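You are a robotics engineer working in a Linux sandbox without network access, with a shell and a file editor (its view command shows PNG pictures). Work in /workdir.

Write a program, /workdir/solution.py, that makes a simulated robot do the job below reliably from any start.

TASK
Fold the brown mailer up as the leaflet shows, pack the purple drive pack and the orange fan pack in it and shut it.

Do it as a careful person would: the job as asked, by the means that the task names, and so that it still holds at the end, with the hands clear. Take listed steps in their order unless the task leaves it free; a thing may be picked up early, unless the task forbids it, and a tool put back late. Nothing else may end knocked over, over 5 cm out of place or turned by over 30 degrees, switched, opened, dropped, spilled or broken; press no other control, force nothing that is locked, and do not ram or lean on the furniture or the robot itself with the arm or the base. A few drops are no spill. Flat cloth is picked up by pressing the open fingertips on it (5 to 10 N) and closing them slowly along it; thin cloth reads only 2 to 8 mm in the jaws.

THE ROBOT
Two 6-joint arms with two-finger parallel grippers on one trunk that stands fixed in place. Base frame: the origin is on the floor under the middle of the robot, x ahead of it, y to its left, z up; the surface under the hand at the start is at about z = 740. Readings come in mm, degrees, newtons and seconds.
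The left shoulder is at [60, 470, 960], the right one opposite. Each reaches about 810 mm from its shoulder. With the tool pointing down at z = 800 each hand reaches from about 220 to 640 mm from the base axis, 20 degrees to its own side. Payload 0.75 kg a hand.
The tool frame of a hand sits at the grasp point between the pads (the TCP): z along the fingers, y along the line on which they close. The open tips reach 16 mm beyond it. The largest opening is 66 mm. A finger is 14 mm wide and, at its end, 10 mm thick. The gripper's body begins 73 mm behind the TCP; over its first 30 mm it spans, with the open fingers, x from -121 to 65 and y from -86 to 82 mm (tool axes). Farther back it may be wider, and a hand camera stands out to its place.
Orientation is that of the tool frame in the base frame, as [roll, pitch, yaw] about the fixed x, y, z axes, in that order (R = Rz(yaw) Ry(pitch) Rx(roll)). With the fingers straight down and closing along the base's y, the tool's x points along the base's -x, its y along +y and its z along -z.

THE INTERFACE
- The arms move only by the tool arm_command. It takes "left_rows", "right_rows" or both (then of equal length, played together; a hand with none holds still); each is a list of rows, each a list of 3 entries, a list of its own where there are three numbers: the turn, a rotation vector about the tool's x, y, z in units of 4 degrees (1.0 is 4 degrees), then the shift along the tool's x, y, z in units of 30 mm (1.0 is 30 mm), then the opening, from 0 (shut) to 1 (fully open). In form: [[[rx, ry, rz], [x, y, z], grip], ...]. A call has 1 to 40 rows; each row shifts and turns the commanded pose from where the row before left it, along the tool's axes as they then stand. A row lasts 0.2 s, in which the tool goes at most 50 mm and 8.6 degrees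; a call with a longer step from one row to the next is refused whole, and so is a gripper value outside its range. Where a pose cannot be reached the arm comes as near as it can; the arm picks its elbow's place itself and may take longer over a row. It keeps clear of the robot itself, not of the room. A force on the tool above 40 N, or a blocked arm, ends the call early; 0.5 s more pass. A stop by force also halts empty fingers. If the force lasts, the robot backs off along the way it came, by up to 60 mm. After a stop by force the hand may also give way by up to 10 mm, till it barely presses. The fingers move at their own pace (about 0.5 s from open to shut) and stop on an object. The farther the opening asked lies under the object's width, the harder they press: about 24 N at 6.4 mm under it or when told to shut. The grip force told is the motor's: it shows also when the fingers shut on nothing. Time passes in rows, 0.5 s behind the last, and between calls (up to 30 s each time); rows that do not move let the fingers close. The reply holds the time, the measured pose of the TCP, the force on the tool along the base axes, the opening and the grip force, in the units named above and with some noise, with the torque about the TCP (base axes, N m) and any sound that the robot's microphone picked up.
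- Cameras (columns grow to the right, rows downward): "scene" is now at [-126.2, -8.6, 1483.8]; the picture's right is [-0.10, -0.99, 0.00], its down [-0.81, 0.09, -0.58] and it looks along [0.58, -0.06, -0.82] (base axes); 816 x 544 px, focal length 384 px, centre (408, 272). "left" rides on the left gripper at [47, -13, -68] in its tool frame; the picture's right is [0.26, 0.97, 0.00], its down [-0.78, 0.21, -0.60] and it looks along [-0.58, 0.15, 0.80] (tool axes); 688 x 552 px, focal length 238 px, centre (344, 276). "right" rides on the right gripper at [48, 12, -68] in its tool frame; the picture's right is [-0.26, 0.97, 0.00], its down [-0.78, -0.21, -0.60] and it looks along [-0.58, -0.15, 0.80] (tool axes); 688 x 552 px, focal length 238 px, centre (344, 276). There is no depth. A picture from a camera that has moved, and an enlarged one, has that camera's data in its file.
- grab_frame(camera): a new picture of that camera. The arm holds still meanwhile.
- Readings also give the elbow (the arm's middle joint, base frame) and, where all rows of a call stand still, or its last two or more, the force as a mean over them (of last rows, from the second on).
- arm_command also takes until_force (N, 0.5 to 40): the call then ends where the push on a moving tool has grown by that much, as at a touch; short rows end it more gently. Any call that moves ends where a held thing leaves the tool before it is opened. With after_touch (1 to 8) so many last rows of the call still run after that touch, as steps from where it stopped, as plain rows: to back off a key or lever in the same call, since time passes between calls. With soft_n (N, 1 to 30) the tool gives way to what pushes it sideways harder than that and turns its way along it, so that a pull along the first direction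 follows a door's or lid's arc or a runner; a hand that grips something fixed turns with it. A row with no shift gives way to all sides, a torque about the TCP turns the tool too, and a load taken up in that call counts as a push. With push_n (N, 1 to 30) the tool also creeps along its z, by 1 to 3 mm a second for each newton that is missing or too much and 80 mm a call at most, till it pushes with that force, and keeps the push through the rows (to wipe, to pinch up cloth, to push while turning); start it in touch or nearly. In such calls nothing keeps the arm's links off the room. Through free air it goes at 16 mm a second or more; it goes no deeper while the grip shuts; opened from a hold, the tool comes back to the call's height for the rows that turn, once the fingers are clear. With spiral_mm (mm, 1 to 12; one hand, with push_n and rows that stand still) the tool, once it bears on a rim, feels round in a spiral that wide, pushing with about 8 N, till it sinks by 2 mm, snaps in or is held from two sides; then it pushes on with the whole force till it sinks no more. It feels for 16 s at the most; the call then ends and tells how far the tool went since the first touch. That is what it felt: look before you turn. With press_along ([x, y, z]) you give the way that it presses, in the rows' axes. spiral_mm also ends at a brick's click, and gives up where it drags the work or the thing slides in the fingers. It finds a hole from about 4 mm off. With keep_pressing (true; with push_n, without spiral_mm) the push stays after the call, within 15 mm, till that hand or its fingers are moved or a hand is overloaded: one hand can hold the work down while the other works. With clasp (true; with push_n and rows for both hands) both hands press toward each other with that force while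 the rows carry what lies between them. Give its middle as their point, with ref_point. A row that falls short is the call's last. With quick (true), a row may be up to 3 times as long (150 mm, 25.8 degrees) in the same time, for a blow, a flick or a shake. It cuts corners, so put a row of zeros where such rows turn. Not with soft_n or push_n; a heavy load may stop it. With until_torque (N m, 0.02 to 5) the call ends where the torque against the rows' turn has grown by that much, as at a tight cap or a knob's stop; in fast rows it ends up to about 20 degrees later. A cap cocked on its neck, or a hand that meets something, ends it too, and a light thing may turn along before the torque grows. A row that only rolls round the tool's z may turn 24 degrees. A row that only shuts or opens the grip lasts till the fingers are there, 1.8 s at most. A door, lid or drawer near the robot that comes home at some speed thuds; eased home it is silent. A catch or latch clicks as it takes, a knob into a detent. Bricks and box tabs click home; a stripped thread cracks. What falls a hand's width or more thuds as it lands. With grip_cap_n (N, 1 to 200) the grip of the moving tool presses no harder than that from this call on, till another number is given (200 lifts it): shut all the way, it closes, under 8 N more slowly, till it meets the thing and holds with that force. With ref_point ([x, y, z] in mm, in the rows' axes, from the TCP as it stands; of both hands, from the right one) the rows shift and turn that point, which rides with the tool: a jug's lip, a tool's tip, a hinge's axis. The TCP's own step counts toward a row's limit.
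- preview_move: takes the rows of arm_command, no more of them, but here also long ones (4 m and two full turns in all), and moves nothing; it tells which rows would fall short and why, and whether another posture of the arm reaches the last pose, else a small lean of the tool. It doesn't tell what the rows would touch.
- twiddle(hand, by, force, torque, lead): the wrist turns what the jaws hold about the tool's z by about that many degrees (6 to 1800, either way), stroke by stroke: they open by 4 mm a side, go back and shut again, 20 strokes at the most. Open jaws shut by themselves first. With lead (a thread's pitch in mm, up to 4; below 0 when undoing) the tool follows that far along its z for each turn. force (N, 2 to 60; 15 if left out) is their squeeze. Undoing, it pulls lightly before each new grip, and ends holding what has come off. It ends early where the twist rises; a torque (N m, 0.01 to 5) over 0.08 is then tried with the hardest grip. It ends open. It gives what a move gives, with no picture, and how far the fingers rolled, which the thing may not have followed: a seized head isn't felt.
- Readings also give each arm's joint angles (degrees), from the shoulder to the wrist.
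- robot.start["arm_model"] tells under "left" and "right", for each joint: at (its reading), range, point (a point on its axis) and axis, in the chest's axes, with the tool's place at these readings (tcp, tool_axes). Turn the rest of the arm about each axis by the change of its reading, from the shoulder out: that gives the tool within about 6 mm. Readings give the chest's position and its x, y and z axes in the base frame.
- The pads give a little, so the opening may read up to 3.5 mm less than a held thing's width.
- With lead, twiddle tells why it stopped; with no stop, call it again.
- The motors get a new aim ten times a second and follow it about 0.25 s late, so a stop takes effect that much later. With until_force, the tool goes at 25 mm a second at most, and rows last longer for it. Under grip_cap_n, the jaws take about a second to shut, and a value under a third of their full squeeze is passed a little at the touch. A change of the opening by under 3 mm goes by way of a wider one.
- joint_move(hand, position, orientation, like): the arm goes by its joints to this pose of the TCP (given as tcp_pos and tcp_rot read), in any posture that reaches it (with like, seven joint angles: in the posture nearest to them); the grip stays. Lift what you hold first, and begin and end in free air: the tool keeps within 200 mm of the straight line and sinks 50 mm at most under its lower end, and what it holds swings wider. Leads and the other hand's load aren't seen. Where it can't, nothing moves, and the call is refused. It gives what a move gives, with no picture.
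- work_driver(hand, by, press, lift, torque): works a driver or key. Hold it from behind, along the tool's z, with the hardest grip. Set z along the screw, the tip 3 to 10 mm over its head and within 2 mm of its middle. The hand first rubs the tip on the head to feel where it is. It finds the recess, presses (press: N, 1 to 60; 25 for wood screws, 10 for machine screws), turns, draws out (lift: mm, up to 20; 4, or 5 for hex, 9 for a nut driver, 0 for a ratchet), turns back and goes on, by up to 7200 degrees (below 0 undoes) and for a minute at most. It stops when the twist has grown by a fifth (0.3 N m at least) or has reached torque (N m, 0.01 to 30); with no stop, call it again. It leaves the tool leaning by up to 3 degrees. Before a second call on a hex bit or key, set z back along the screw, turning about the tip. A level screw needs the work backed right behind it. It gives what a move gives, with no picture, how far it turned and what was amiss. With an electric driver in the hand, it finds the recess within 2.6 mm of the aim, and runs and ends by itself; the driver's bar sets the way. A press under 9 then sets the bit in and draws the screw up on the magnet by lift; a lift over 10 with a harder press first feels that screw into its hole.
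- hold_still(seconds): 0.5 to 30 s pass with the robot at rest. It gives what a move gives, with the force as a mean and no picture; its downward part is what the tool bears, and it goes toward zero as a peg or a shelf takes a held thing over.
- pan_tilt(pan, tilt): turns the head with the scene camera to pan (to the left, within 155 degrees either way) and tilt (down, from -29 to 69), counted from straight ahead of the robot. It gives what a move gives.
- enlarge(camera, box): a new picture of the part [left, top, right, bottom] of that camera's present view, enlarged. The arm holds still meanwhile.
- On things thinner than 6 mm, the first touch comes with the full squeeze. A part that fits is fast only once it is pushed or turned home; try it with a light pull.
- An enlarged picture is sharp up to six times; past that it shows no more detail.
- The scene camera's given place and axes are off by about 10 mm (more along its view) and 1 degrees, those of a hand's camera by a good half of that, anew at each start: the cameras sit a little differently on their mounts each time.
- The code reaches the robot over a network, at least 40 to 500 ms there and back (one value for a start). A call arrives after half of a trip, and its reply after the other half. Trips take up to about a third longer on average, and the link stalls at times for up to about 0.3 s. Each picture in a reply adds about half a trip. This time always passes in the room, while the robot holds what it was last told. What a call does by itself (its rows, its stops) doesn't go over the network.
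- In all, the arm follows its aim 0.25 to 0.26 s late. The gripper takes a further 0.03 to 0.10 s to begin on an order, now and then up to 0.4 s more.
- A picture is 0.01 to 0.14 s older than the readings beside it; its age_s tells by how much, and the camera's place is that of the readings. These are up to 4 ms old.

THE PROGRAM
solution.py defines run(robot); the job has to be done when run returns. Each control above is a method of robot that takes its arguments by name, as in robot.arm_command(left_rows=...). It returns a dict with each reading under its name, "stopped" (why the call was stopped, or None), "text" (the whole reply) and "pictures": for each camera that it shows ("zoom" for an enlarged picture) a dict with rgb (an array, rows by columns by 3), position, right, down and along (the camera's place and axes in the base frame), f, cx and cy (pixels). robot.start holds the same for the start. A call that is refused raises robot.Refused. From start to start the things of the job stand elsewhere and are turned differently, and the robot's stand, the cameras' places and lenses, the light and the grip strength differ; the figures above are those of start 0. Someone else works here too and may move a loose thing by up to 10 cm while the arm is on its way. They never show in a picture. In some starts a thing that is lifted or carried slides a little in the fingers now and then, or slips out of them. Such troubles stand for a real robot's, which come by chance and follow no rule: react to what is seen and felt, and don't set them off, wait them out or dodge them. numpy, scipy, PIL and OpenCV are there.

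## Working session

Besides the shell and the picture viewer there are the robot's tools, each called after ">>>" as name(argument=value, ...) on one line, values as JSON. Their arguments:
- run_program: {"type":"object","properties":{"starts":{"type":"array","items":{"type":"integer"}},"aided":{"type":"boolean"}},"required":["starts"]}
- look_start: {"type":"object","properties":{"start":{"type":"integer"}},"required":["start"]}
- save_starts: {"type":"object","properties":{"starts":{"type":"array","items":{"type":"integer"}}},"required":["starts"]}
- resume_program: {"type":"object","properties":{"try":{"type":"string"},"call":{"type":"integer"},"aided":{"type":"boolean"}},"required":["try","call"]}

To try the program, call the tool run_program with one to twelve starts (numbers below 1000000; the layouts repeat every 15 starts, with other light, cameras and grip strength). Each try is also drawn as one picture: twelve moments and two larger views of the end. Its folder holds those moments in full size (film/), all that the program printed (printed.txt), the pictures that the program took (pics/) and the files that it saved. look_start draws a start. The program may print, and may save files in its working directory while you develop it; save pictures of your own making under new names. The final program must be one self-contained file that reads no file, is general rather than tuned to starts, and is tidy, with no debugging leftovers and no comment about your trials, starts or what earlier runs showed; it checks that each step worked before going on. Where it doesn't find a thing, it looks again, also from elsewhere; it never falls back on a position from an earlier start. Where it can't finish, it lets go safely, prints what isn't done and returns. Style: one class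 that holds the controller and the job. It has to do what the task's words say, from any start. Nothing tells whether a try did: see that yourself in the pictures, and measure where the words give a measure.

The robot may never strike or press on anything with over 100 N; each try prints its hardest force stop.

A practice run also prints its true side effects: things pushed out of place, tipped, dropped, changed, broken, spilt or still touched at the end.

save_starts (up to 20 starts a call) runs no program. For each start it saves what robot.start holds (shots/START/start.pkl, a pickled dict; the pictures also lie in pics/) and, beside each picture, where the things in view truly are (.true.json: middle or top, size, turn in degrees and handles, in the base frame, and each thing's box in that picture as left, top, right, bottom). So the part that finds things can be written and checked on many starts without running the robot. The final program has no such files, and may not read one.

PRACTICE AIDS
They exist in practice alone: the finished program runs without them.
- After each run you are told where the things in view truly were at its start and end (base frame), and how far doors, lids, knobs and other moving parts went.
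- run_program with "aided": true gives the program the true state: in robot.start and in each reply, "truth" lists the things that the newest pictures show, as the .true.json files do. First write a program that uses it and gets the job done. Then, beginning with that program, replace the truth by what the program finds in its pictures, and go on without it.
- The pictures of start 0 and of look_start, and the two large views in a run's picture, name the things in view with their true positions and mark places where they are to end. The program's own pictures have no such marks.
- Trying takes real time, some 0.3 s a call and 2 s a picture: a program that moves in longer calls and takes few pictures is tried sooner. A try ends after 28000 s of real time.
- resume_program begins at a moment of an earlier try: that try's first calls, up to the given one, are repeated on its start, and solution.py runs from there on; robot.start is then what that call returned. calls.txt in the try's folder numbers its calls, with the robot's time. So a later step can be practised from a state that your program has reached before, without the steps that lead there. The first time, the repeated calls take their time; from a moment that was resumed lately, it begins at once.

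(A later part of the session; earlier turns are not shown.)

```bash
cd /workdir; wc -l src/* dev/*
```

```text
  101 src/a_head.py
   37 src/b_kin.py
   61 src/c_model.py
  184 src/d_vision.py
   90 src/e_find.py
  166 src/f_move.py
   23 src/g_job.py
   36 src/h_fold.py
   32 dev/collect.py
   51 dev/dry.py
   82 dev/harness.py
   18 dev/id.py
   27 dev/kin.py
    2 dev/last.sh
   24 dev/lay.py
   15 dev/layouts.txt
   82 dev/lib0.py
  178 dev/lib1.py
    4 dev/mk.sh
    7 dev/mk2.sh
   11 dev/mont.py
   21 dev/off.py
    4 dev/rect.py
   16 dev/t1.py
   22 dev/t2.py
   23 dev/t3.py
   15 dev/t4.py
    8 dev/t5.py
   10 dev/t6.py
   17 dev/t7.py
 1367 total
```

```bash
cd /workdir; cat src/a_head.py src/b_kin.py src/c_model.py
```

```text
"""Fold a roll-end mailer from its flat blank, pack two packs in it and shut it.

Places are in the mailer's frame unless said otherwise: the origin lies on the table under the middle of its
floor, u points to the lid, v to the left and z up. A hand's place is that of its fingertips. Units: mm, degrees, N.
"""
import cv2
import numpy as np
from scipy.spatial.transform import Rotation

HANDS = ('left', 'right')
SIDE = {'left': 1, 'right': -1}
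OTHER = {'left': 'right', 'right': 'left'}
TABLE = 740.0
TIP = 16.0
JAWS = 66.0
U, V, Z = np.eye(3)

# Joints from the shoulder out: limits, and how far the motors' aim must lead for weight, friction and each N m.
# The second rows count for each metre that the wrist stands out from the shoulder.
LOW = np.array([-174, -103, 3, -174, -104, -174.0])
HIGH = np.array([174, 69, 177, 174, 125, 174.0])
SAG = np.array([[0, 0, -0.38, 0, 0, 0], [0, -2.9, 0, 0, 0, 0]])
FRICTION = np.array([[0.18, 0.47, 0.45, 0.2, 0.28, 0.22], [0, 1.3, 0, 0, 0, 0]])
GIVE = np.array([0.2, 0.28, 0.23, 1.1, 0.5, 1.1])

# Where each unknown lies in the estimator's state.
POSE, FOLDS, HEAD = slice(0, 3), slice(3, 19), slice(19, 25)
OFFSET = {'left': slice(25, 31), 'right': slice(31, 37)}
PLAY = {'left': slice(37, 43), 'right': slice(43, 49)}
MOUNT = {'left': slice(49, 55), 'right': slice(55, 61)}


def vec(*values):
    return np.array(values, float)


def sin(a):
    return np.sin(np.radians(a))


def cos(a):
    return np.cos(np.radians(a))


def turn(axis, angle=None):
    """Rotation about an axis, or by a rotation vector."""
    return Rotation.from_rotvec(np.multiply(axis, 1.0 if angle is None else angle), degrees=True).as_matrix()


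def rotvec(rotation):
    return Rotation.from_matrix(rotation).as_rotvec(degrees=True)


def down(azimuth, tilt, roll=0):
    """Fingers down, their tips swung toward the azimuth; at roll 0 they close level, with the camera below."""
    return turn(Z, azimuth) @ turn(V, 180 - tilt) @ turn(Z, roll)


def blank():
    """The panels as they lie flat: parent, the way that each points, and its outline from hinge end to hinge end."""
    def both(half):
        return half + [(u, -v) for u, v in half[::-1]]

    panels = {
        'floor': (None, U, both([(-48.5, 95.7), (48.5, 95.7)])),
        'front': ('floor', -U, both([(-48.5, 93.5), (-104.3, 93.5), (-104.3, 11), (-96.5, 7.8), (-93.3, 0.1)])),
        'back': ('floor', U, both([(48.5, 93.5), (104.4, 93.5)])),
        'lid': ('back', U, both([(104.4, 87.5), (199.1, 87.5)])),
        'tuck': ('lid', U, both([(199.1, 83), (229, 83), (237.3, 81.4), (244.2, 76.8), (248.7, 69.8), (250.3, 61.5)]))}
    ear = [(50.3, 93.5), (50.3, 133.8), (54, 137.3), (86, 137.3), (101, 112.2), (102.8, 93.5)]
    for hand, s in SIDE.items():
        for name, parent, outline in (
                ('front ear', 'front', [(-u, v) for u, v in ear]),
                ('back ear', 'back', ear),
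                ('outer', 'floor', [(-49.1, 95.7), (-49.1, 151.7), (49.1, 151.7), (49.1, 95.7)]),
                ('top', hand + ' outer', [(-46.2, 151.7), (-46, 156.4), (46, 156.4), (46.2, 151.7)]),
                ('inner', hand + ' top', [(-46, 156.4), (-43.1, 210.4), (-10, 210.4), (-8.5, 212.3), (8.5, 212.3),
                                          (10, 210.4), (43.1, 210.4), (46, 156.4)]),
                ('wing', 'lid', [(106, 87.5), (109, 98.5), (116, 110), (127, 121.3), (146, 134.4), (177.5, 134.4),
                                 (194, 87.5)])):
            panels[f'{hand} {name}'] = (parent, s * V, [(u, s * v) for u, v in outline])
    return panels


class Failed(Exception):
    """A step that did not work."""


class MailerJob:
    """Sees, moves and does the job."""

    def __init__(self, robot):
        self.robot = robot
        self.reading = dict(robot.start)
        self.random = np.random.default_rng(0)
        self.sent, self.aim, self.load, self.grip = {}, {}, {}, {}
        self.build_model()
        self.start_estimate()
        self.take_readings()
        for hand in HANDS:
            self.grip[hand] = min(self.reading[hand + '_gripper_width'], JAWS)

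    # ---------------------------------------------------------------- arm geometry

    @staticmethod
    def forward(hand, q):
        """TCP, tool axes, and a point and an axis of each joint, in the base frame."""
        s = SIDE[hand]
        p, R, points, axes = vec(60, 470 * s, 960), np.eye(3), [], []
        for axis, angle, link in ((-s * Z, q[0], (0, 0, 0)), (V, q[1], (59.55, 0, 300)), (V, q[2] - 90, (300, 0, 0)),
                                  (-s * U, q[3], (0, 0, 0)), (V, q[4], (0, 0, 0)), (-s * U, q[5], (199.8, 0, 0))):
            points.append(p)
            axes.append(R @ axis)
            R = R @ turn(axis, angle)
            p = p + R @ link
        return p, np.c_[-R[:, 2], R[:, 1], R[:, 0]], np.array(points), np.array(axes)

    @staticmethod
    def inverse(hand, p, R):
        """Joint angles for a pose of the TCP, or None beyond the reach."""
        s = SIDE[hand]
        w = p - 199.8 * R[:, 2] - (60, 470 * s, 960)
        d, upper, fore = np.linalg.norm(w), np.hypot(59.55, 300), 300
        if d >= upper + fore:
            return None
        waist, rise, a, b = np.degrees([np.arctan2(w[1], w[0]), np.arcsin(w[2] / d),
                                        np.arccos((upper ** 2 + d * d - fore ** 2) / (2 * upper * d)),
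                                        np.arccos((fore ** 2 + d * d - upper ** 2) / (2 * fore * d))])
        shoulder = 90 - rise - a - np.degrees(np.arctan2(59.55, 300))
        wrist = (turn(Z, waist) @ turn(V, b - rise)).T @ np.c_[R[:, 2], R[:, 1], -R[:, 0]]
        e = Rotation.from_matrix(wrist).as_euler('XYX', degrees=True)
        return vec(-s * waist, shoulder, b - rise + 90 - shoulder, -s * e[0], e[1], -s * e[2])

    def read_pose(self, hand):
        return vec(*self.reading[hand + '_tcp_pos']), Rotation.from_euler('xyz', self.reading[hand + '_tcp_rot'], degrees=True).as_matrix()

    def joints(self, hand):
        return self.inverse(hand, *self.read_pose(hand))

    # ---------------------------------------------------------------- the mailer's model

    def build_model(self):
        """Hinges, convex outlines, and points along all edges and creases."""
        self.panels = blank()
        self.names = list(self.panels)
        self.hinges, self.hulls, rows = [], [], []
        self.carries = np.eye(len(self.names), dtype=bool)
        outlines = [np.float32(panel[2]) for panel in self.panels.values()]
        for k, (parent, way, _) in enumerate(self.panels.values()):
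            line = outlines[k]
            self.hinges.append((vec(*line[0], 1), np.cross(way, Z)))
            if parent:
                self.carries[:, k] |= self.carries[:, self.names.index(parent)]
            hull = cv2.convexHull(line)[:, 0].astype(float)
            along = np.roll(hull, -1, 0) - hull
            normals = np.c_[along[:, 1], -along[:, 0]] / np.linalg.norm(along, axis=1)[:, None]
            self.hulls.append((normals, (normals * hull).sum(1)))
            sense = np.sign(cv2.contourArea(line, oriented=True))
            for i, (a, b) in enumerate(zip(line, np.roll(line, -1, 0))):
                length = np.linalg.norm(b - a)
                tangent = sense * (b - a) / length
                n = int(length / 4)
                for point in a + np.outer((np.arange(n) + 0.5) / max(n, 1), b - a):
                    crease = i == len(line) - 1
                    shared = any(cv2.pointPolygonTest(o, point.tolist(), True) > -0.3
                                 for j, o in enumerate(outlines) if j != k)
                    if parent and (crease or not shared):
                        rows.append((k, crease, *point, 1, *tangent, 0))
        rows = np.array(rows, float)
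        self.owner, self.crease = rows[:, 0].astype(int), rows[:, 1] > 0
        self.flat, self.tangents = rows[:, 2:5], rows[:, 5:8]

    def index(self, name):
        return 2 + self.names.index(name)

    def angle(self, name):
        return self.x[self.index(name)]

    def placed(self, x):
        """Rotation and shift that take each panel from the flat blank to the base frame."""
        Rs, ts = [turn(Z, x[2])], [vec(x[0], x[1], TABLE)]
        for k in range(1, len(self.names)):
            j = self.names.index(self.panels[self.names[k]][0])
            point, axis = self.hinges[k]
            R = turn(axis, x[2 + k])
            Rs.append(Rs[j] @ R)
            ts.append(ts[j] + Rs[j] @ (point - R @ point))
        return np.array(Rs), np.array(ts)

    def hits(self, Rs, ts, eye, points):
        """For each ray from the eye and each panel: how far beyond the ray's point it is met, or inf."""
        result = np.full((len(points), len(Rs)), np.inf)
        reach = np.linalg.norm(points - eye, axis=1)
        for k, (normals, limits) in enumerate(self.hulls):
            origin, rays = Rs[k].T @ (eye - ts[k]), (points - eye) @ Rs[k]
            share = (1 - origin[2]) / (rays[:, 2] + 1e-12)
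            inside = ((origin[:2] + share[:, None] * rays[:, :2]) @ normals.T <= limits + 0.7).all(1) & (share > 0)
            result[inside, k] = ((share - 1) * reach)[inside]
        return result
```

```bash
cd /workdir; cat src/f_move.py src/g_job.py src/h_fold.py
```

```text
    # ---------------------------------------------------------------- moving

    def call(self, name, **arguments):
        reply = getattr(self.robot, name)(**arguments)
        self.reading.update(reply)
        return reply

    def take_readings(self):
        """Both hands aim at where they stand, as they do after a stop."""
        for hand in HANDS:
            self.sent[hand], self.aim[hand], self.load[hand] = self.read_pose(hand), self.joints(hand), np.zeros(3)

    def led(self, hand, q, sliding, push):
        """Where the motors must aim to bring the soft joints to q against weight, friction and a push."""
        p, R, points, axes = self.forward(hand, q)
        stretch = vec(1, np.linalg.norm((points[4] - points[0])[:2]) / 1000)
        torques = np.cross(axes, p + TIP * R[:, 2] - points) @ push / 1000
        return q + stretch @ SAG + stretch @ FRICTION * sliding + GIVE * torques

    def settle(self, hand):
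        """A move by the joints on the spot, in free air: after it the commanded pose is known exactly."""
        q = self.led(hand, self.aim[hand], 0, np.zeros(3))
        p, R = self.sent[hand] = self.forward(hand, q)[:2]
        self.call('joint_move', hand=hand, position=list(p), like=list(np.insert(q, 2, 0)),
                  orientation=list(Rotation.from_matrix(R).as_euler('xyz', degrees=True)))

    def frame(self):
        return vec(*self.x[:2], TABLE), turn(Z, self.x[2])

    def error(self, hand):
        return self.x[OFFSET[hand]] + self.x[PLAY[hand]]

    def pose_at(self, hand, q):
        """The fingertips' true place and axes at these joint readings."""
        origin, axes = self.frame()
        p, R = self.forward(hand, q + self.error(hand))[:2]
        return (p + TIP * R[:, 2] - origin) @ axes, axes.T @ R

    def tip(self, hand):
        return self.pose_at(hand, self.joints(hand))[0]

    def aimed(self, hand):
        return self.pose_at(hand, self.aim[hand])

    def solve(self, hand, p, R):
        """The joint readings that put the fingertips there, or None."""
        origin, axes = self.frame()
        q = self.inverse(hand, origin + axes @ (p - TIP * R[:, 2]), axes @ R)
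        if q is not None and (q - self.error(hand) > LOW).all() and (q - self.error(hand) < HIGH).all():
            return q - self.error(hand)
        return None

    @staticmethod
    def body(hand, grip):
        """The hand as boxes in its tool frame: lower and upper corners."""
        y, w = -13 * SIDE[hand], grip / 2
        boxes = [(-22, 27, -80, 80, -98, -73), (-42, 18, -23, 23, -135, -95), (-121, -70, -22, 22, -138, -95),
                 (-75, -40, -22, 22, -135, -112), (25, 64, y - 13, y + 13, -92, -68), (-30, 30, -30, 30, -230, -135)]
        for x, y, low, high in ((8, 11, -2, 16), (14, 16, -20, -2), (21, 22, -38, -20), (28, 27, -73, -38)):
            boxes += [(-x, x, w, w + y, low, high), (-x, x, -w - y, -w, low, high)]
        return vec(*boxes)[:, ::2], vec(*boxes)[:, 1::2]

    def body_points(self, hand, grip):
        low, high = self.body(hand, grip)
        grid = np.mgrid[0:1:3j, 0:1:7j, 0:1:3j].reshape(3, -1).T
        return (low[:, None] + grid * (high - low)[:, None]).reshape(-1, 3)

    def clearance(self, joints, grips):
        """The gap between the two hands."""
        poses = {hand: self.forward(hand, joints[hand] + self.error(hand))[:2] for hand in HANDS}
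        gap = np.inf
        if np.linalg.norm(poses['left'][0] - poses['right'][0]) < 400:
            for hand, other in OTHER.items():
                points = self.body_points(hand, grips[hand]) @ poses[hand][1].T + poses[hand][0]
                points = (points - poses[other][0]) @ poses[other][1]
                low, high = self.body(other, grips[other])
                outside = np.maximum(0, np.maximum(low[:, None] - points, points - high[:, None]))
                gap = min(gap, np.linalg.norm(outside, axis=2).min())
        return gap

    def move(self, paths, pace=20.0, least=1):
        """Takes each hand through its list of (place, axes, opening, push); what is None or left out stays."""
        axes = self.frame()[1]
        now = {hand: [*self.aimed(hand), self.grip[hand], self.load[hand] @ axes] for hand in paths}
        tracks = {hand: [] for hand in paths}
        for k in range(max(map(len, paths.values()))):
            goals, count = {}, least
            for hand, path in paths.items():
                given = (*path[min(k, len(path) - 1)], None, None, None)
                goals[hand] = [old if new is None else np.array(new, float) for old, new in zip(now[hand], given)]
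                count = max(count, np.linalg.norm(goals[hand][0] - now[hand][0]) / pace,
                            np.linalg.norm(rotvec(now[hand][1].T @ goals[hand][1])) / min(6.5, 2 + pace / 2))
            count = int(np.ceil(count))
            for hand, (p, R, grip, push) in goals.items():
                p0, R0, grip0, push0 = now[hand]
                for t in np.arange(1, count + 1) / count:
                    q = self.solve(hand, p0 + t * (p - p0), R0 @ turn(t * rotvec(R0.T @ R)))
                    if q is None:
                        raise Failed(f'the {hand} hand cannot reach {np.round(p)}')
                    tracks[hand].append((q, grip0 + t * (grip - grip0), axes @ (push0 + t * (push - push0))))
            now = goals
        self.play(tracks)

    def go(self, hand, *path, pace=20.0, least=1):
        self.move({hand: path}, pace, least)

    def play(self, tracks):
        """Sends tracks of (joints, opening, push)."""
        steps = len(next(iter(tracks.values())))
        gap = self.clearance(self.aim, self.grip)
        for k in range(steps):
            joints = {**self.aim, **{hand: track[k][0] for hand, track in tracks.items()}}
            if self.clearance(joints, {**self.grip, **{hand: track[k][1] for hand, track in tracks.items()}}) < min(2, gap):
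                raise Failed('the hands would meet')
        rows = {hand + '_rows': [] for hand in tracks}
        for hand, track in tracks.items():
            trailing = self.joints(hand)
            for k, (q, grip, push) in enumerate(track + 3 * track[-1:]):
                sliding = np.clip((q - trailing) / 0.02, -1, 1) * (k < steps + 2)
                trailing = trailing + 0.4 * (q - trailing)
                p, R = self.forward(hand, self.led(hand, q, sliding, push))[:2]
                p0, R0 = self.sent[hand]
                spin, shift = rotvec(R0.T @ R), (p - p0) @ R0
                spin *= 8.5 / max(np.linalg.norm(spin), 8.5)
                shift *= 49 / max(np.linalg.norm(shift), 49)
                rows[hand + '_rows'].append([list(spin / 4), list(shift / 30), float(np.clip(grip / JAWS, 0, 1))])
                self.sent[hand] = p0 + R0 @ shift, R0 @ turn(spin)
            self.aim[hand], self.grip[hand], self.load[hand] = track[-1]
        for k in range(0, steps + 3, 40):
            stopped = self.call('arm_command', **{name: part[k:k + 40] for name, part in rows.items()})['stopped']
            if stopped:
                self.take_readings()
                raise Failed(f'a hand was stopped ({stopped})')

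    def let_up(self, hand):
        """Takes the push off before the fingertips move, so that they drag nothing along."""
        self.go(hand, (None, None, None, 2 * Z), (self.aimed(hand)[0] + 6 * Z, None, None, 0 * Z), least=3)
        self.doubt(POSE, (3, 3, 1))

    def travel(self, hand, p, R, grip=None, over=120):
        """Up to a height, across by the joints, and down to a pose."""
        p, (p0, R0) = vec(*p), self.aimed(hand)
        grip = self.grip[hand] if grip is None else grip
        ends = [self.solve(hand, place + max(0, over - place[2]) * Z, axes) for place, axes in ((p0, R0), (p, R))]
        if ends[0] is None or ends[1] is None:
            raise Failed(f'the {hand} hand cannot reach {np.round(p)}')
        if self.load[hand].any():
            self.let_up(hand)
        if p0[2] < over:
            self.go(hand, (vec(*p0[:2], over),), pace=30)
        first, last = (self.pose_at(hand, q)[0] for q in ends)
        count = int(max(np.abs(ends[1] - ends[0]).sum() / 9, np.abs(ends[1] - ends[0]).max() / 6, np.linalg.norm(last - first) / 35)) + 2
        track = []
        for t in np.arange(1, count + 1) / count:
            q = ends[0] + t * (ends[1] - ends[0])
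            straight = self.solve(hand, first + t * (last - first), self.pose_at(hand, q)[1])
            track.append((q if straight is None else straight, grip, np.zeros(3)))
        self.play({hand: track})
        if p[2] < over:
            self.go(hand, (p,), pace=25)

    def park(self, hand, over=120):
        """Out of the head camera's way, beside the work."""
        origin, axes = self.frame()
        self.travel(hand, (vec(330, 390 * SIDE[hand], 980) - origin) @ axes, axes.T @ down(0, 0), over=over)

    # ---------------------------------------------------------------- the job

    def survey(self):
        """Finds the blank, and learns each arm's and camera's errors by looking at it from several sides."""
        for hand in HANDS:
            self.park(hand)
            self.settle(hand)
        self.find_blank()
        for hand, s in SIDE.items():
            origin, axes = self.frame()
            fixed, good = False, 0
            for place, azimuth, tilt, roll in (((10, 80, 110), -30, 10, 0), ((50, 80, 90), -90, 30, 0), ((20, 70, 90), -60, 20, 120),
                                               ((90, 80, 80), -20, 35, 0), ((0, 140, 70), -60, 0, 0)):
                place = (vec(*place) * (1, s, 1) + (0, origin[1] * -0.3, 0)) @ axes
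                self.travel(hand, place, axes.T @ down(s * azimuth, tilt, s * roll), JAWS, over=70)
                view = self.view_of_mailer(hand)
                fixed = fixed or self.fit_fingertips(view)
                good += self.fit(view) > 0.6
            if not fixed or good < 3:
                raise Failed(f'the {hand} camera could not be matched to the mailer')
            self.park(hand)
        self.look('scene')

    # ---------------------------------------------------------------- folding

    def set_down(self, hand, place, R, force, grip=0, surface=2, over=120):
        """Puts the fingertips on the card or the table and leaves them pressing there."""
        p = vec(*place[:2], surface + 7 * abs(R[2, 0]) + (grip / 2 + 10) * abs(R[2, 1]))
        self.travel(hand, p + 25 * Z, R, grip, over)
        self.look(hand)
        self.go(hand, (p + 10 * Z, R), (p + 1.5 * Z,), pace=5)
        self.go(hand, (p, None, None, -force * Z), least=3)

    def pry(self, hand, hinge, out, radius, upright, start, tilt):
        """Raises a flat panel by pressing the back of a finger on its edge and following that edge up and inward.

        The hand leans outward by start at first and by tilt at the end. Returns a function that gives the pose
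        with the finger's leading corner at an angle and a distance from the hinge.
        """
        def pose(angle, distance, lean=tilt, push=0.0, press=0.0):
            swing = turn(np.cross(Z, out), lean)
            corner = vec(*hinge, 0) + distance * (out * cos(angle) + Z * sin(angle))
            return corner + swing @ (10 * out + 7 * abs(upright[2, 0]) * Z), swing @ upright, None, -push * out - press * Z

        self.set_down(hand, *pose(0, radius + 6, start)[:2], 4, surface=0, over=90)
        self.go(hand, pose(0, radius, start, 6, 3), pace=1.5)
        self.go(hand, pose(4, radius, start, 6, -2), *[pose(a, radius, start, 6 * cos(a)) for a in (11, 18, 25)],
                pose(35, radius, 0.6 * start, 4), pose(45, radius - 1, 0, 3), pose(56, radius - 5, tilt, 1.5), pace=4)
        return pose

    def raise_front(self, hand):
        s = SIDE[hand]
        self.set_down(OTHER[hand], (40, 0), down(90 * s, 42), 15)
        pose = self.pry(hand, (-48.5, 30 * s), -U, 55.8, down(-90 * s, 8), -20, 5)
        self.go(hand, pose(70, 45), pose(90, 42), pace=4)
        self.go(hand, *[pose(a, 42, 10) for a in (105, 120, 135, 145)], pace=5)
        self.call('hold_still', seconds=20)
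        self.go(hand, *[pose(a, 42, 5) for a in (130, 110, 90, 70)], pace=8)
```

```bash
cd /workdir; cat src/d_vision.py src/e_find.py
```

```text
    # ---------------------------------------------------------------- seeing

    def start_estimate(self):
        """The mailer's pose and folds, and the errors of cameras and joints, are estimated together."""
        self.x, spread = np.zeros(61), np.zeros(61)
        spread[HEAD] = 8, 8, 14, 1, 1, 1
        self.mounts = {}
        for hand in HANDS:
            spread[OFFSET[hand]] = 1, 1, 1, 2, 2, 2
            spread[MOUNT[hand]] = 4, 4, 7, 0.6, 0.6, 0.6
            p, R = self.read_pose(hand)
            eye, axes = self.given_camera(self.reading['pictures'][hand])
            self.mounts[hand] = R.T @ (eye - p), R.T @ axes
        self.P = np.diag(spread ** 2)

    def doubt(self, where, spread, value=None):
        """Widen the estimate of some unknowns; with a value, start them afresh."""
        i = np.atleast_1d(np.arange(len(self.x))[where])
        if value is not None:
            self.x[i] = value
            self.P[i, :] = self.P[:, i] = 0
        self.P[i, i] += np.square(spread)

    @staticmethod
    def given_camera(picture):
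        axes = np.c_[picture['right'], picture['down'], picture['along']]
        return vec(*picture['position']), Rotation.from_matrix(axes).as_matrix()

    def camera(self, view, x):
        """The camera's true place and axes, and the twist by which each unknown moves it."""
        spin, shift = np.zeros((len(x), 3)), np.zeros((len(x), 3))
        name = view['camera']
        if name == 'scene':
            own, (eye, axes) = HEAD, self.given_camera(view)
        else:
            own = MOUNT[name]
            p, R, points, joints = self.forward(name, view['joints'] + x[OFFSET[name]] + x[PLAY[name]])
            eye, axes = p + R @ self.mounts[name][0], R @ self.mounts[name][1]
            spin[OFFSET[name]] = spin[PLAY[name]] = np.radians(joints)
            shift[OFFSET[name]] = shift[PLAY[name]] = np.cross(points, np.radians(joints))
        eye = eye + axes @ x[own][:3]
        spin[own][3:] = np.radians(axes.T)
        shift[own] = np.r_[axes.T, np.cross(eye, np.radians(axes.T))]
        return eye, axes @ turn(x[own][3:]), spin, shift

    @staticmethod
    def project(view, eye, axes, points):
        local = (points - eye) @ axes
        depth = np.maximum(local[..., 2], 1)
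        return view['f'] * local[..., :2] / depth[..., None] + (view['cx'] - 0.5, view['cy'] - 0.5), depth

    @staticmethod
    def sample(image, pixels):
        return cv2.remap(image, np.float32(pixels), None, cv2.INTER_LINEAR, borderMode=cv2.BORDER_CONSTANT)

    def prepare(self, picture, camera):
        """Adds a picture's brownness, log brightness and freedom from the robot's dark parts."""
        view = dict(picture, camera=camera, joints=self.joints(camera) if camera in HANDS else None)
        rgb = cv2.GaussianBlur(np.float32(picture['rgb']), (0, 0), 0.8) + 8
        brown, light = np.log(rgb[..., 0] / rgb[..., 2]), np.log(rgb.mean(2))
        dark = np.uint8(light < np.percentile(light, 95) - 1.15)
        dark = cv2.dilate(cv2.morphologyEx(dark, cv2.MORPH_OPEN, np.ones((7, 7))), np.ones((5, 5)))
        view['layers'] = np.dstack([brown, light, 1 - np.float32(dark)])
        return view

    def edges(self, view, x):
        """The model's edge points that the camera should see, and how they move in the picture with the unknowns."""
        Rs, ts = self.placed(x)
        eye, axes, spin, shift = self.camera(view, x)
        R = Rs[self.owner]
        points = np.einsum('nij,nj->ni', R, self.flat) + ts[self.owner]
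        rays = (points - eye) / np.linalg.norm(points - eye, axis=1)[:, None]
        facing = (R[:, :, 2] * rays).sum(1)
        points = points - R[:, :, 2] * np.clip(facing / 0.15, -1, 1)[:, None]
        tangents = np.einsum('nij,nj->ni', R, self.tangents)
        across = np.cross(tangents, rays)
        slant = np.linalg.norm(across, axis=1)
        across *= (np.sign((across * np.cross(tangents, R[:, :, 2])).sum(1)) / (slant + 1e-9))[:, None]
        pixels, depth = self.project(view, eye, axes, points)
        height, width = view['rgb'].shape[:2]
        keep = (depth > 25) & (slant > 0.3) & (np.abs(pixels - (width / 2, height / 2)) < (width / 2 - 4, height / 2 - 4)).all(1)
        keep &= ~self.crease | (np.abs(x[2 + self.owner]) > 30)
        keep = np.flatnonzero(keep)
        keep = keep[self.hits(Rs, ts, eye, points[keep]).min(1) > -4]
        points, pixels, depth, across, owner = points[keep], pixels[keep], depth[keep], across[keep], self.owner[keep]
        behind = self.hits(Rs, ts, eye, points + 3 * across).min(1)
        along = self.project(view, eye, axes, points + tangents[keep])[0] - pixels
        along /= np.linalg.norm(along, axis=1)[:, None]
        normals = along[:, ::-1] * (1, -1)
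        normals *= np.sign((normals * (self.project(view, eye, axes, points + across)[0] - pixels)).sum(1))[:, None]
        centred = (pixels - (view['cx'] - 0.5, view['cy'] - 0.5)) / view['f']
        slope = np.c_[normals, -(normals * centred).sum(1)] @ axes.T * (view['f'] / depth)[:, None]
        spin, shift = -spin, -shift
        shift[:2] = U, V
        pivots = np.array([ts[0]] + [Rs[k] @ self.hinges[k][0] + ts[k] for k in range(1, len(Rs))])
        spin[2:19] = np.radians([Z] + [Rs[k] @ self.hinges[k][1] for k in range(1, len(Rs))])
        shift[2:19] = np.cross(pivots, spin[2:19])
        jacobian = slope @ shift.T + np.cross(points, slope) @ spin.T
        jacobian[:, 2:19] *= self.carries[:, owner].T
        slit = (np.abs(behind) < 5) & (np.abs(x[2 + owner]) < 10) & ~self.crease[keep]
        return dict(pixels=pixels, normals=normals, along=along, jacobian=jacobian, owner=owner, keep=keep,
                    outline=np.isinf(behind), scale=view['f'] / depth, weight=slant[keep] * ~slit)

    def strengths(self, view, edges, reach):
        """How much the picture looks like each edge, pixel by pixel across it, and where it can be seen."""
        steps = np.arange(-reach - 4, reach + 5)
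        lines = edges['pixels'][:, None] + steps[:, None] * edges['normals'][:, None]
        profile = np.mean([self.sample(view['layers'], lines + k * edges['along'][:, None]) for k in (-2, 0, 2)], 0)

        def at(*offsets):
            return np.mean([profile[:, 4 + k:4 + k + 2 * reach + 1] for k in offsets], 0)

        inner, outer = at(-3, -2, -1), at(1, 2, 3)
        step = inner - outer
        free = at(-4, -2, 0, 2, 4)[..., 2] > 0.98
        outline = np.clip(step[..., 0] / 0.26, 0, 1.3) * (step[..., 0] < 0.65)
        line = np.minimum(at(-4, -3)[..., 1], at(3, 4)[..., 1]) - at(-1, 0, 1)[..., 1]
        inside = np.tanh(np.maximum(np.abs(step[..., 1]), 1.5 * line) / 0.2) * 0.9
        return np.where(edges['outline'][:, None], outline, inside) * free, free

    def support(self, view, x, slack=1.5):
        """For each panel, how much of its edge the picture bears out, and how much of it is in view."""
        edges = self.edges(view, x)
        if len(edges['owner']) < 2:
            return np.zeros((2, len(self.names)))
        strength, free = self.strengths(view, edges, 8)
        near = np.exp(-0.5 * (np.arange(-8, 9) / (1 + slack * edges['scale'][:, None])) ** 2)
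        seen = edges['weight'] * free[:, 8] * np.where(edges['outline'], 1, 0.6)
        found = np.minimum(strength * near, 1).max(1)
        return np.array([np.bincount(edges['owner'], w, len(self.names)) for w in (found * seen, seen)])

    def fit(self, view, commit=True):
        """Updates the estimate from one picture; returns the share of the edges in view that were found."""
        x, P = self.x.copy(), self.P
        edges = self.edges(view, x)
        if len(edges['owner']) < 15:
            return 0.0
        x += self.search(view, edges)
        for slack in (3.0, 2.0, 1.4, 1.0, 1.0):
            edges = self.edges(view, x)
            if len(edges['owner']) < 15:
                return 0.0
            strength, free = self.strengths(view, edges, 12)
            width = 0.8 + slack * edges['scale']
            steps = np.arange(-12, 13)
            vote = strength ** 4 * np.exp(-0.5 * (steps / width[:, None]) ** 2)
            vote *= np.abs(steps - steps[vote.argmax(1)][:, None]) <= 2
            sure = vote.max(1) / (vote.max(1) + 0.08) * edges['weight']
            peak = strength ** 4 * (vote > 0)
            miss = (peak * steps).sum(1) / (peak.sum(1) + 1e-9)
            weight = sure / (1 + np.where(edges['outline'], 1.0, 2.5) * edges['scale']) ** 2
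            H = edges['jacobian']
            gain = np.linalg.solve(np.eye(len(x)) + P @ (H.T * weight) @ H, P)
            x = self.x + gain @ (H.T * weight) @ (miss + H @ (x - self.x))
        found, seen = self.support(view, x).sum(1)
        self.debug = edges, miss, sure, free
        share = found / (seen + 4)
        if commit and share > 0.4:
            self.x, self.P = x, (gain + gain.T) / 2
        return share

    def search(self, view, edges):
        """A coarse step of the unknowns that lays the edges on the picture's, by sampling the likely ones."""
        values, vectors = np.linalg.eigh(self.P)
        root = vectors * np.sqrt(np.maximum(values, 0))
        modes, sizes, back = np.linalg.svd(edges['jacobian'] @ root, full_matrices=False)
        n = max(1, min(10, int((sizes > 0.7 * np.sqrt(len(modes))).sum())))
        moves = modes[:, :n] * sizes[:n]
        reach = int(np.clip(3 * np.linalg.norm(moves, axis=1).max(), 8, 90))
        strength, free = self.strengths(view, edges, reach)
        strength = np.float32(np.where(free, np.minimum(strength, 1), 0.25))
        weight = edges['weight'] * np.where(edges['outline'], 1, 0.5)
        mean, spread, rows = np.zeros(n), 1.3 * np.eye(n), np.arange(len(moves))
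        for blur in np.geomspace(max(reach / 10, 2), 1.5, 7):
            size = 2 * int(blur) + 1
            soft = cv2.GaussianBlur(cv2.dilate(strength, np.ones((1, size))), (2 * size + 1, 1), blur / 2)
            tries = np.vstack([mean, mean + self.random.standard_normal((700, n)) @ spread])
            cells = np.clip(np.rint(tries @ moves.T).astype(int) + reach, 0, 2 * reach)
            order = np.argsort(1.5 * (tries ** 2).sum(1) - soft[rows, cells] @ weight)
            best = tries[order[:30]]
            mean = best[:10].mean(0)
            spread = 1.2 * np.linalg.cholesky(np.cov(best.T).reshape(n, n) + 1e-4 * np.eye(n)).T
        return root @ back[:n].T @ mean

    def picture(self, camera, middle=None, radius=None):
        """A new picture; of the part round a point (base frame) if one is given."""
        if middle is None:
            return self.prepare(self.call('grab_frame', camera=camera)['pictures'][camera], camera)
        whole = self.whole_scene if camera == 'scene' else self.picture(camera)
        height, width = whole['rgb'].shape[:2]
        pixel, depth = self.project(whole, *self.camera(whole, self.x)[:2], middle)
        half = min(whole['f'] * radius / depth, height / 2) * vec(width / height, 1)
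        pixel = np.clip(pixel, half, (width, height) - half)
        box = [int(round(k)) for k in (*(pixel - half), *(pixel + half))]
        return self.prepare(self.call('enlarge', camera=camera, box=box)['pictures']['zoom'], camera)

    def view_of_mailer(self, camera):
        if camera in HANDS:
            self.doubt(PLAY[camera], (0.15, 0.2, 0.2, 0.3, 0.3, 0.4), 0)
            return self.picture(camera)
        origin, axes = self.frame()
        return self.picture(camera, origin + axes @ vec(60, 0, 20), 190)

    def look(self, camera):
        """Brings the estimate up to date with one picture; tells how well the model fitted."""
        return self.fit(self.view_of_mailer(camera))

    def top_view(self, view, image, xs, ys, height):
        points = np.dstack([*np.meshgrid(xs, ys), np.full((len(ys), len(xs)), TABLE + height)])
        return self.sample(image, self.project(view, *self.camera(view, self.x)[:2], points)[0])

    def match_blank(self, view):
        """Lays the flat outline on the picture in all poses; returns the best one and its score."""
        xs, ys = np.arange(-100, 950, 3.0), np.arange(-690, 690, 3.0)
        layers = self.top_view(view, view['layers'], xs, ys, 1)
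        free = layers[..., 2] > 0.9
        bench = free & (np.abs(xs - 450) < 200) & (np.abs(ys) < 330)[:, None]
        levels = np.percentile(layers[..., 0][bench], (20, 90)) if bench.any() else (0, 1)
        brown = np.float32(np.clip((layers[..., 0] - np.mean(levels)) / 0.12, -1, 1) * free)
        best = -1, None
        for yaw in range(-180, 180, 3):
            shape = np.zeros((191, 191), np.float32)
            for _, _, outline in self.panels.values():
                cv2.fillPoly(shape, [np.int32(np.rint(np.array(outline) @ turn(Z, yaw)[:2, :2].T / 3 + 95))], 1)
            shape = 2 * shape - cv2.dilate(shape, np.ones((17, 17)))
            _, score, _, (i, j) = cv2.minMaxLoc(cv2.matchTemplate(brown, shape / np.abs(shape).sum(), cv2.TM_CCORR))
            if score > best[0]:
                best = score, (xs[i + 95], ys[j + 95], yaw)
        return best

    def find_blank(self):
        for head in (None, (0, 50), (20, 50), (-20, 50)):
            if head:
                self.call('pan_tilt', pan=head[0], tilt=head[1])
            self.whole_scene = self.picture('scene')
            score, pose = self.match_blank(self.whole_scene)
            if score > 0.45:
                self.doubt(POSE, (20, 20, 4), pose)
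                if self.fit(self.whole_scene) > 0.5 and self.look('scene') > 0.5:
                    return
        raise Failed('the flat mailer was not found')

    def fit_fingertips(self, view):
        """Fixes a hand camera on its mount by the upper corners of the open fingertips."""
        hand = view['camera']
        own = MOUNT[hand]

        def corners(error):
            eye, axes = self.mounts[hand]
            half = self.reading[hand + '_gripper_width'] / 2
            return self.project(view, eye + axes @ error[:3], axes @ turn(error[3:]),
                                np.array([(8.7, -half, TIP), (8.7, half, TIP)]))[0]

        light = view['layers'][..., 1]
        dark = cv2.morphologyEx(np.uint8(light < np.percentile(light, 95) - 1.0), cv2.MORPH_OPEN, np.ones((2, 2)))
        parts = cv2.connectedComponents(dark)[1]
        expected, seen = corners(self.x[own]), []
        for pixel, inward in zip(expected, (1, -1)):
            rows, columns = np.nonzero(np.isin(parts, [k for k in np.unique(parts[-1]) if k]))
            points = np.c_[columns, rows]
            points = points[(np.abs(points - pixel) < (65, 55)).all(1)]
            if len(points) < 50:
                return False
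            lead = points @ (0.6 * inward, -1)
            seen.append(points[lead > lead.max() - 1].mean(0) + (0.3 * inward - 0.5, -0.8))
        H = np.zeros((4, len(self.x)))
        H[:, own] = np.transpose([(corners(self.x[own] + step) - expected).ravel() for step in np.eye(6)])
        miss, spread = (seen - expected).ravel(), H @ self.P @ H.T + np.eye(4)
        if miss @ np.linalg.solve(spread, miss) > 30:
            return False
        gain = self.P @ H.T @ np.linalg.inv(spread)
        self.x, self.P = self.x + gain @ miss, self.P - gain @ H @ self.P
        return True
```

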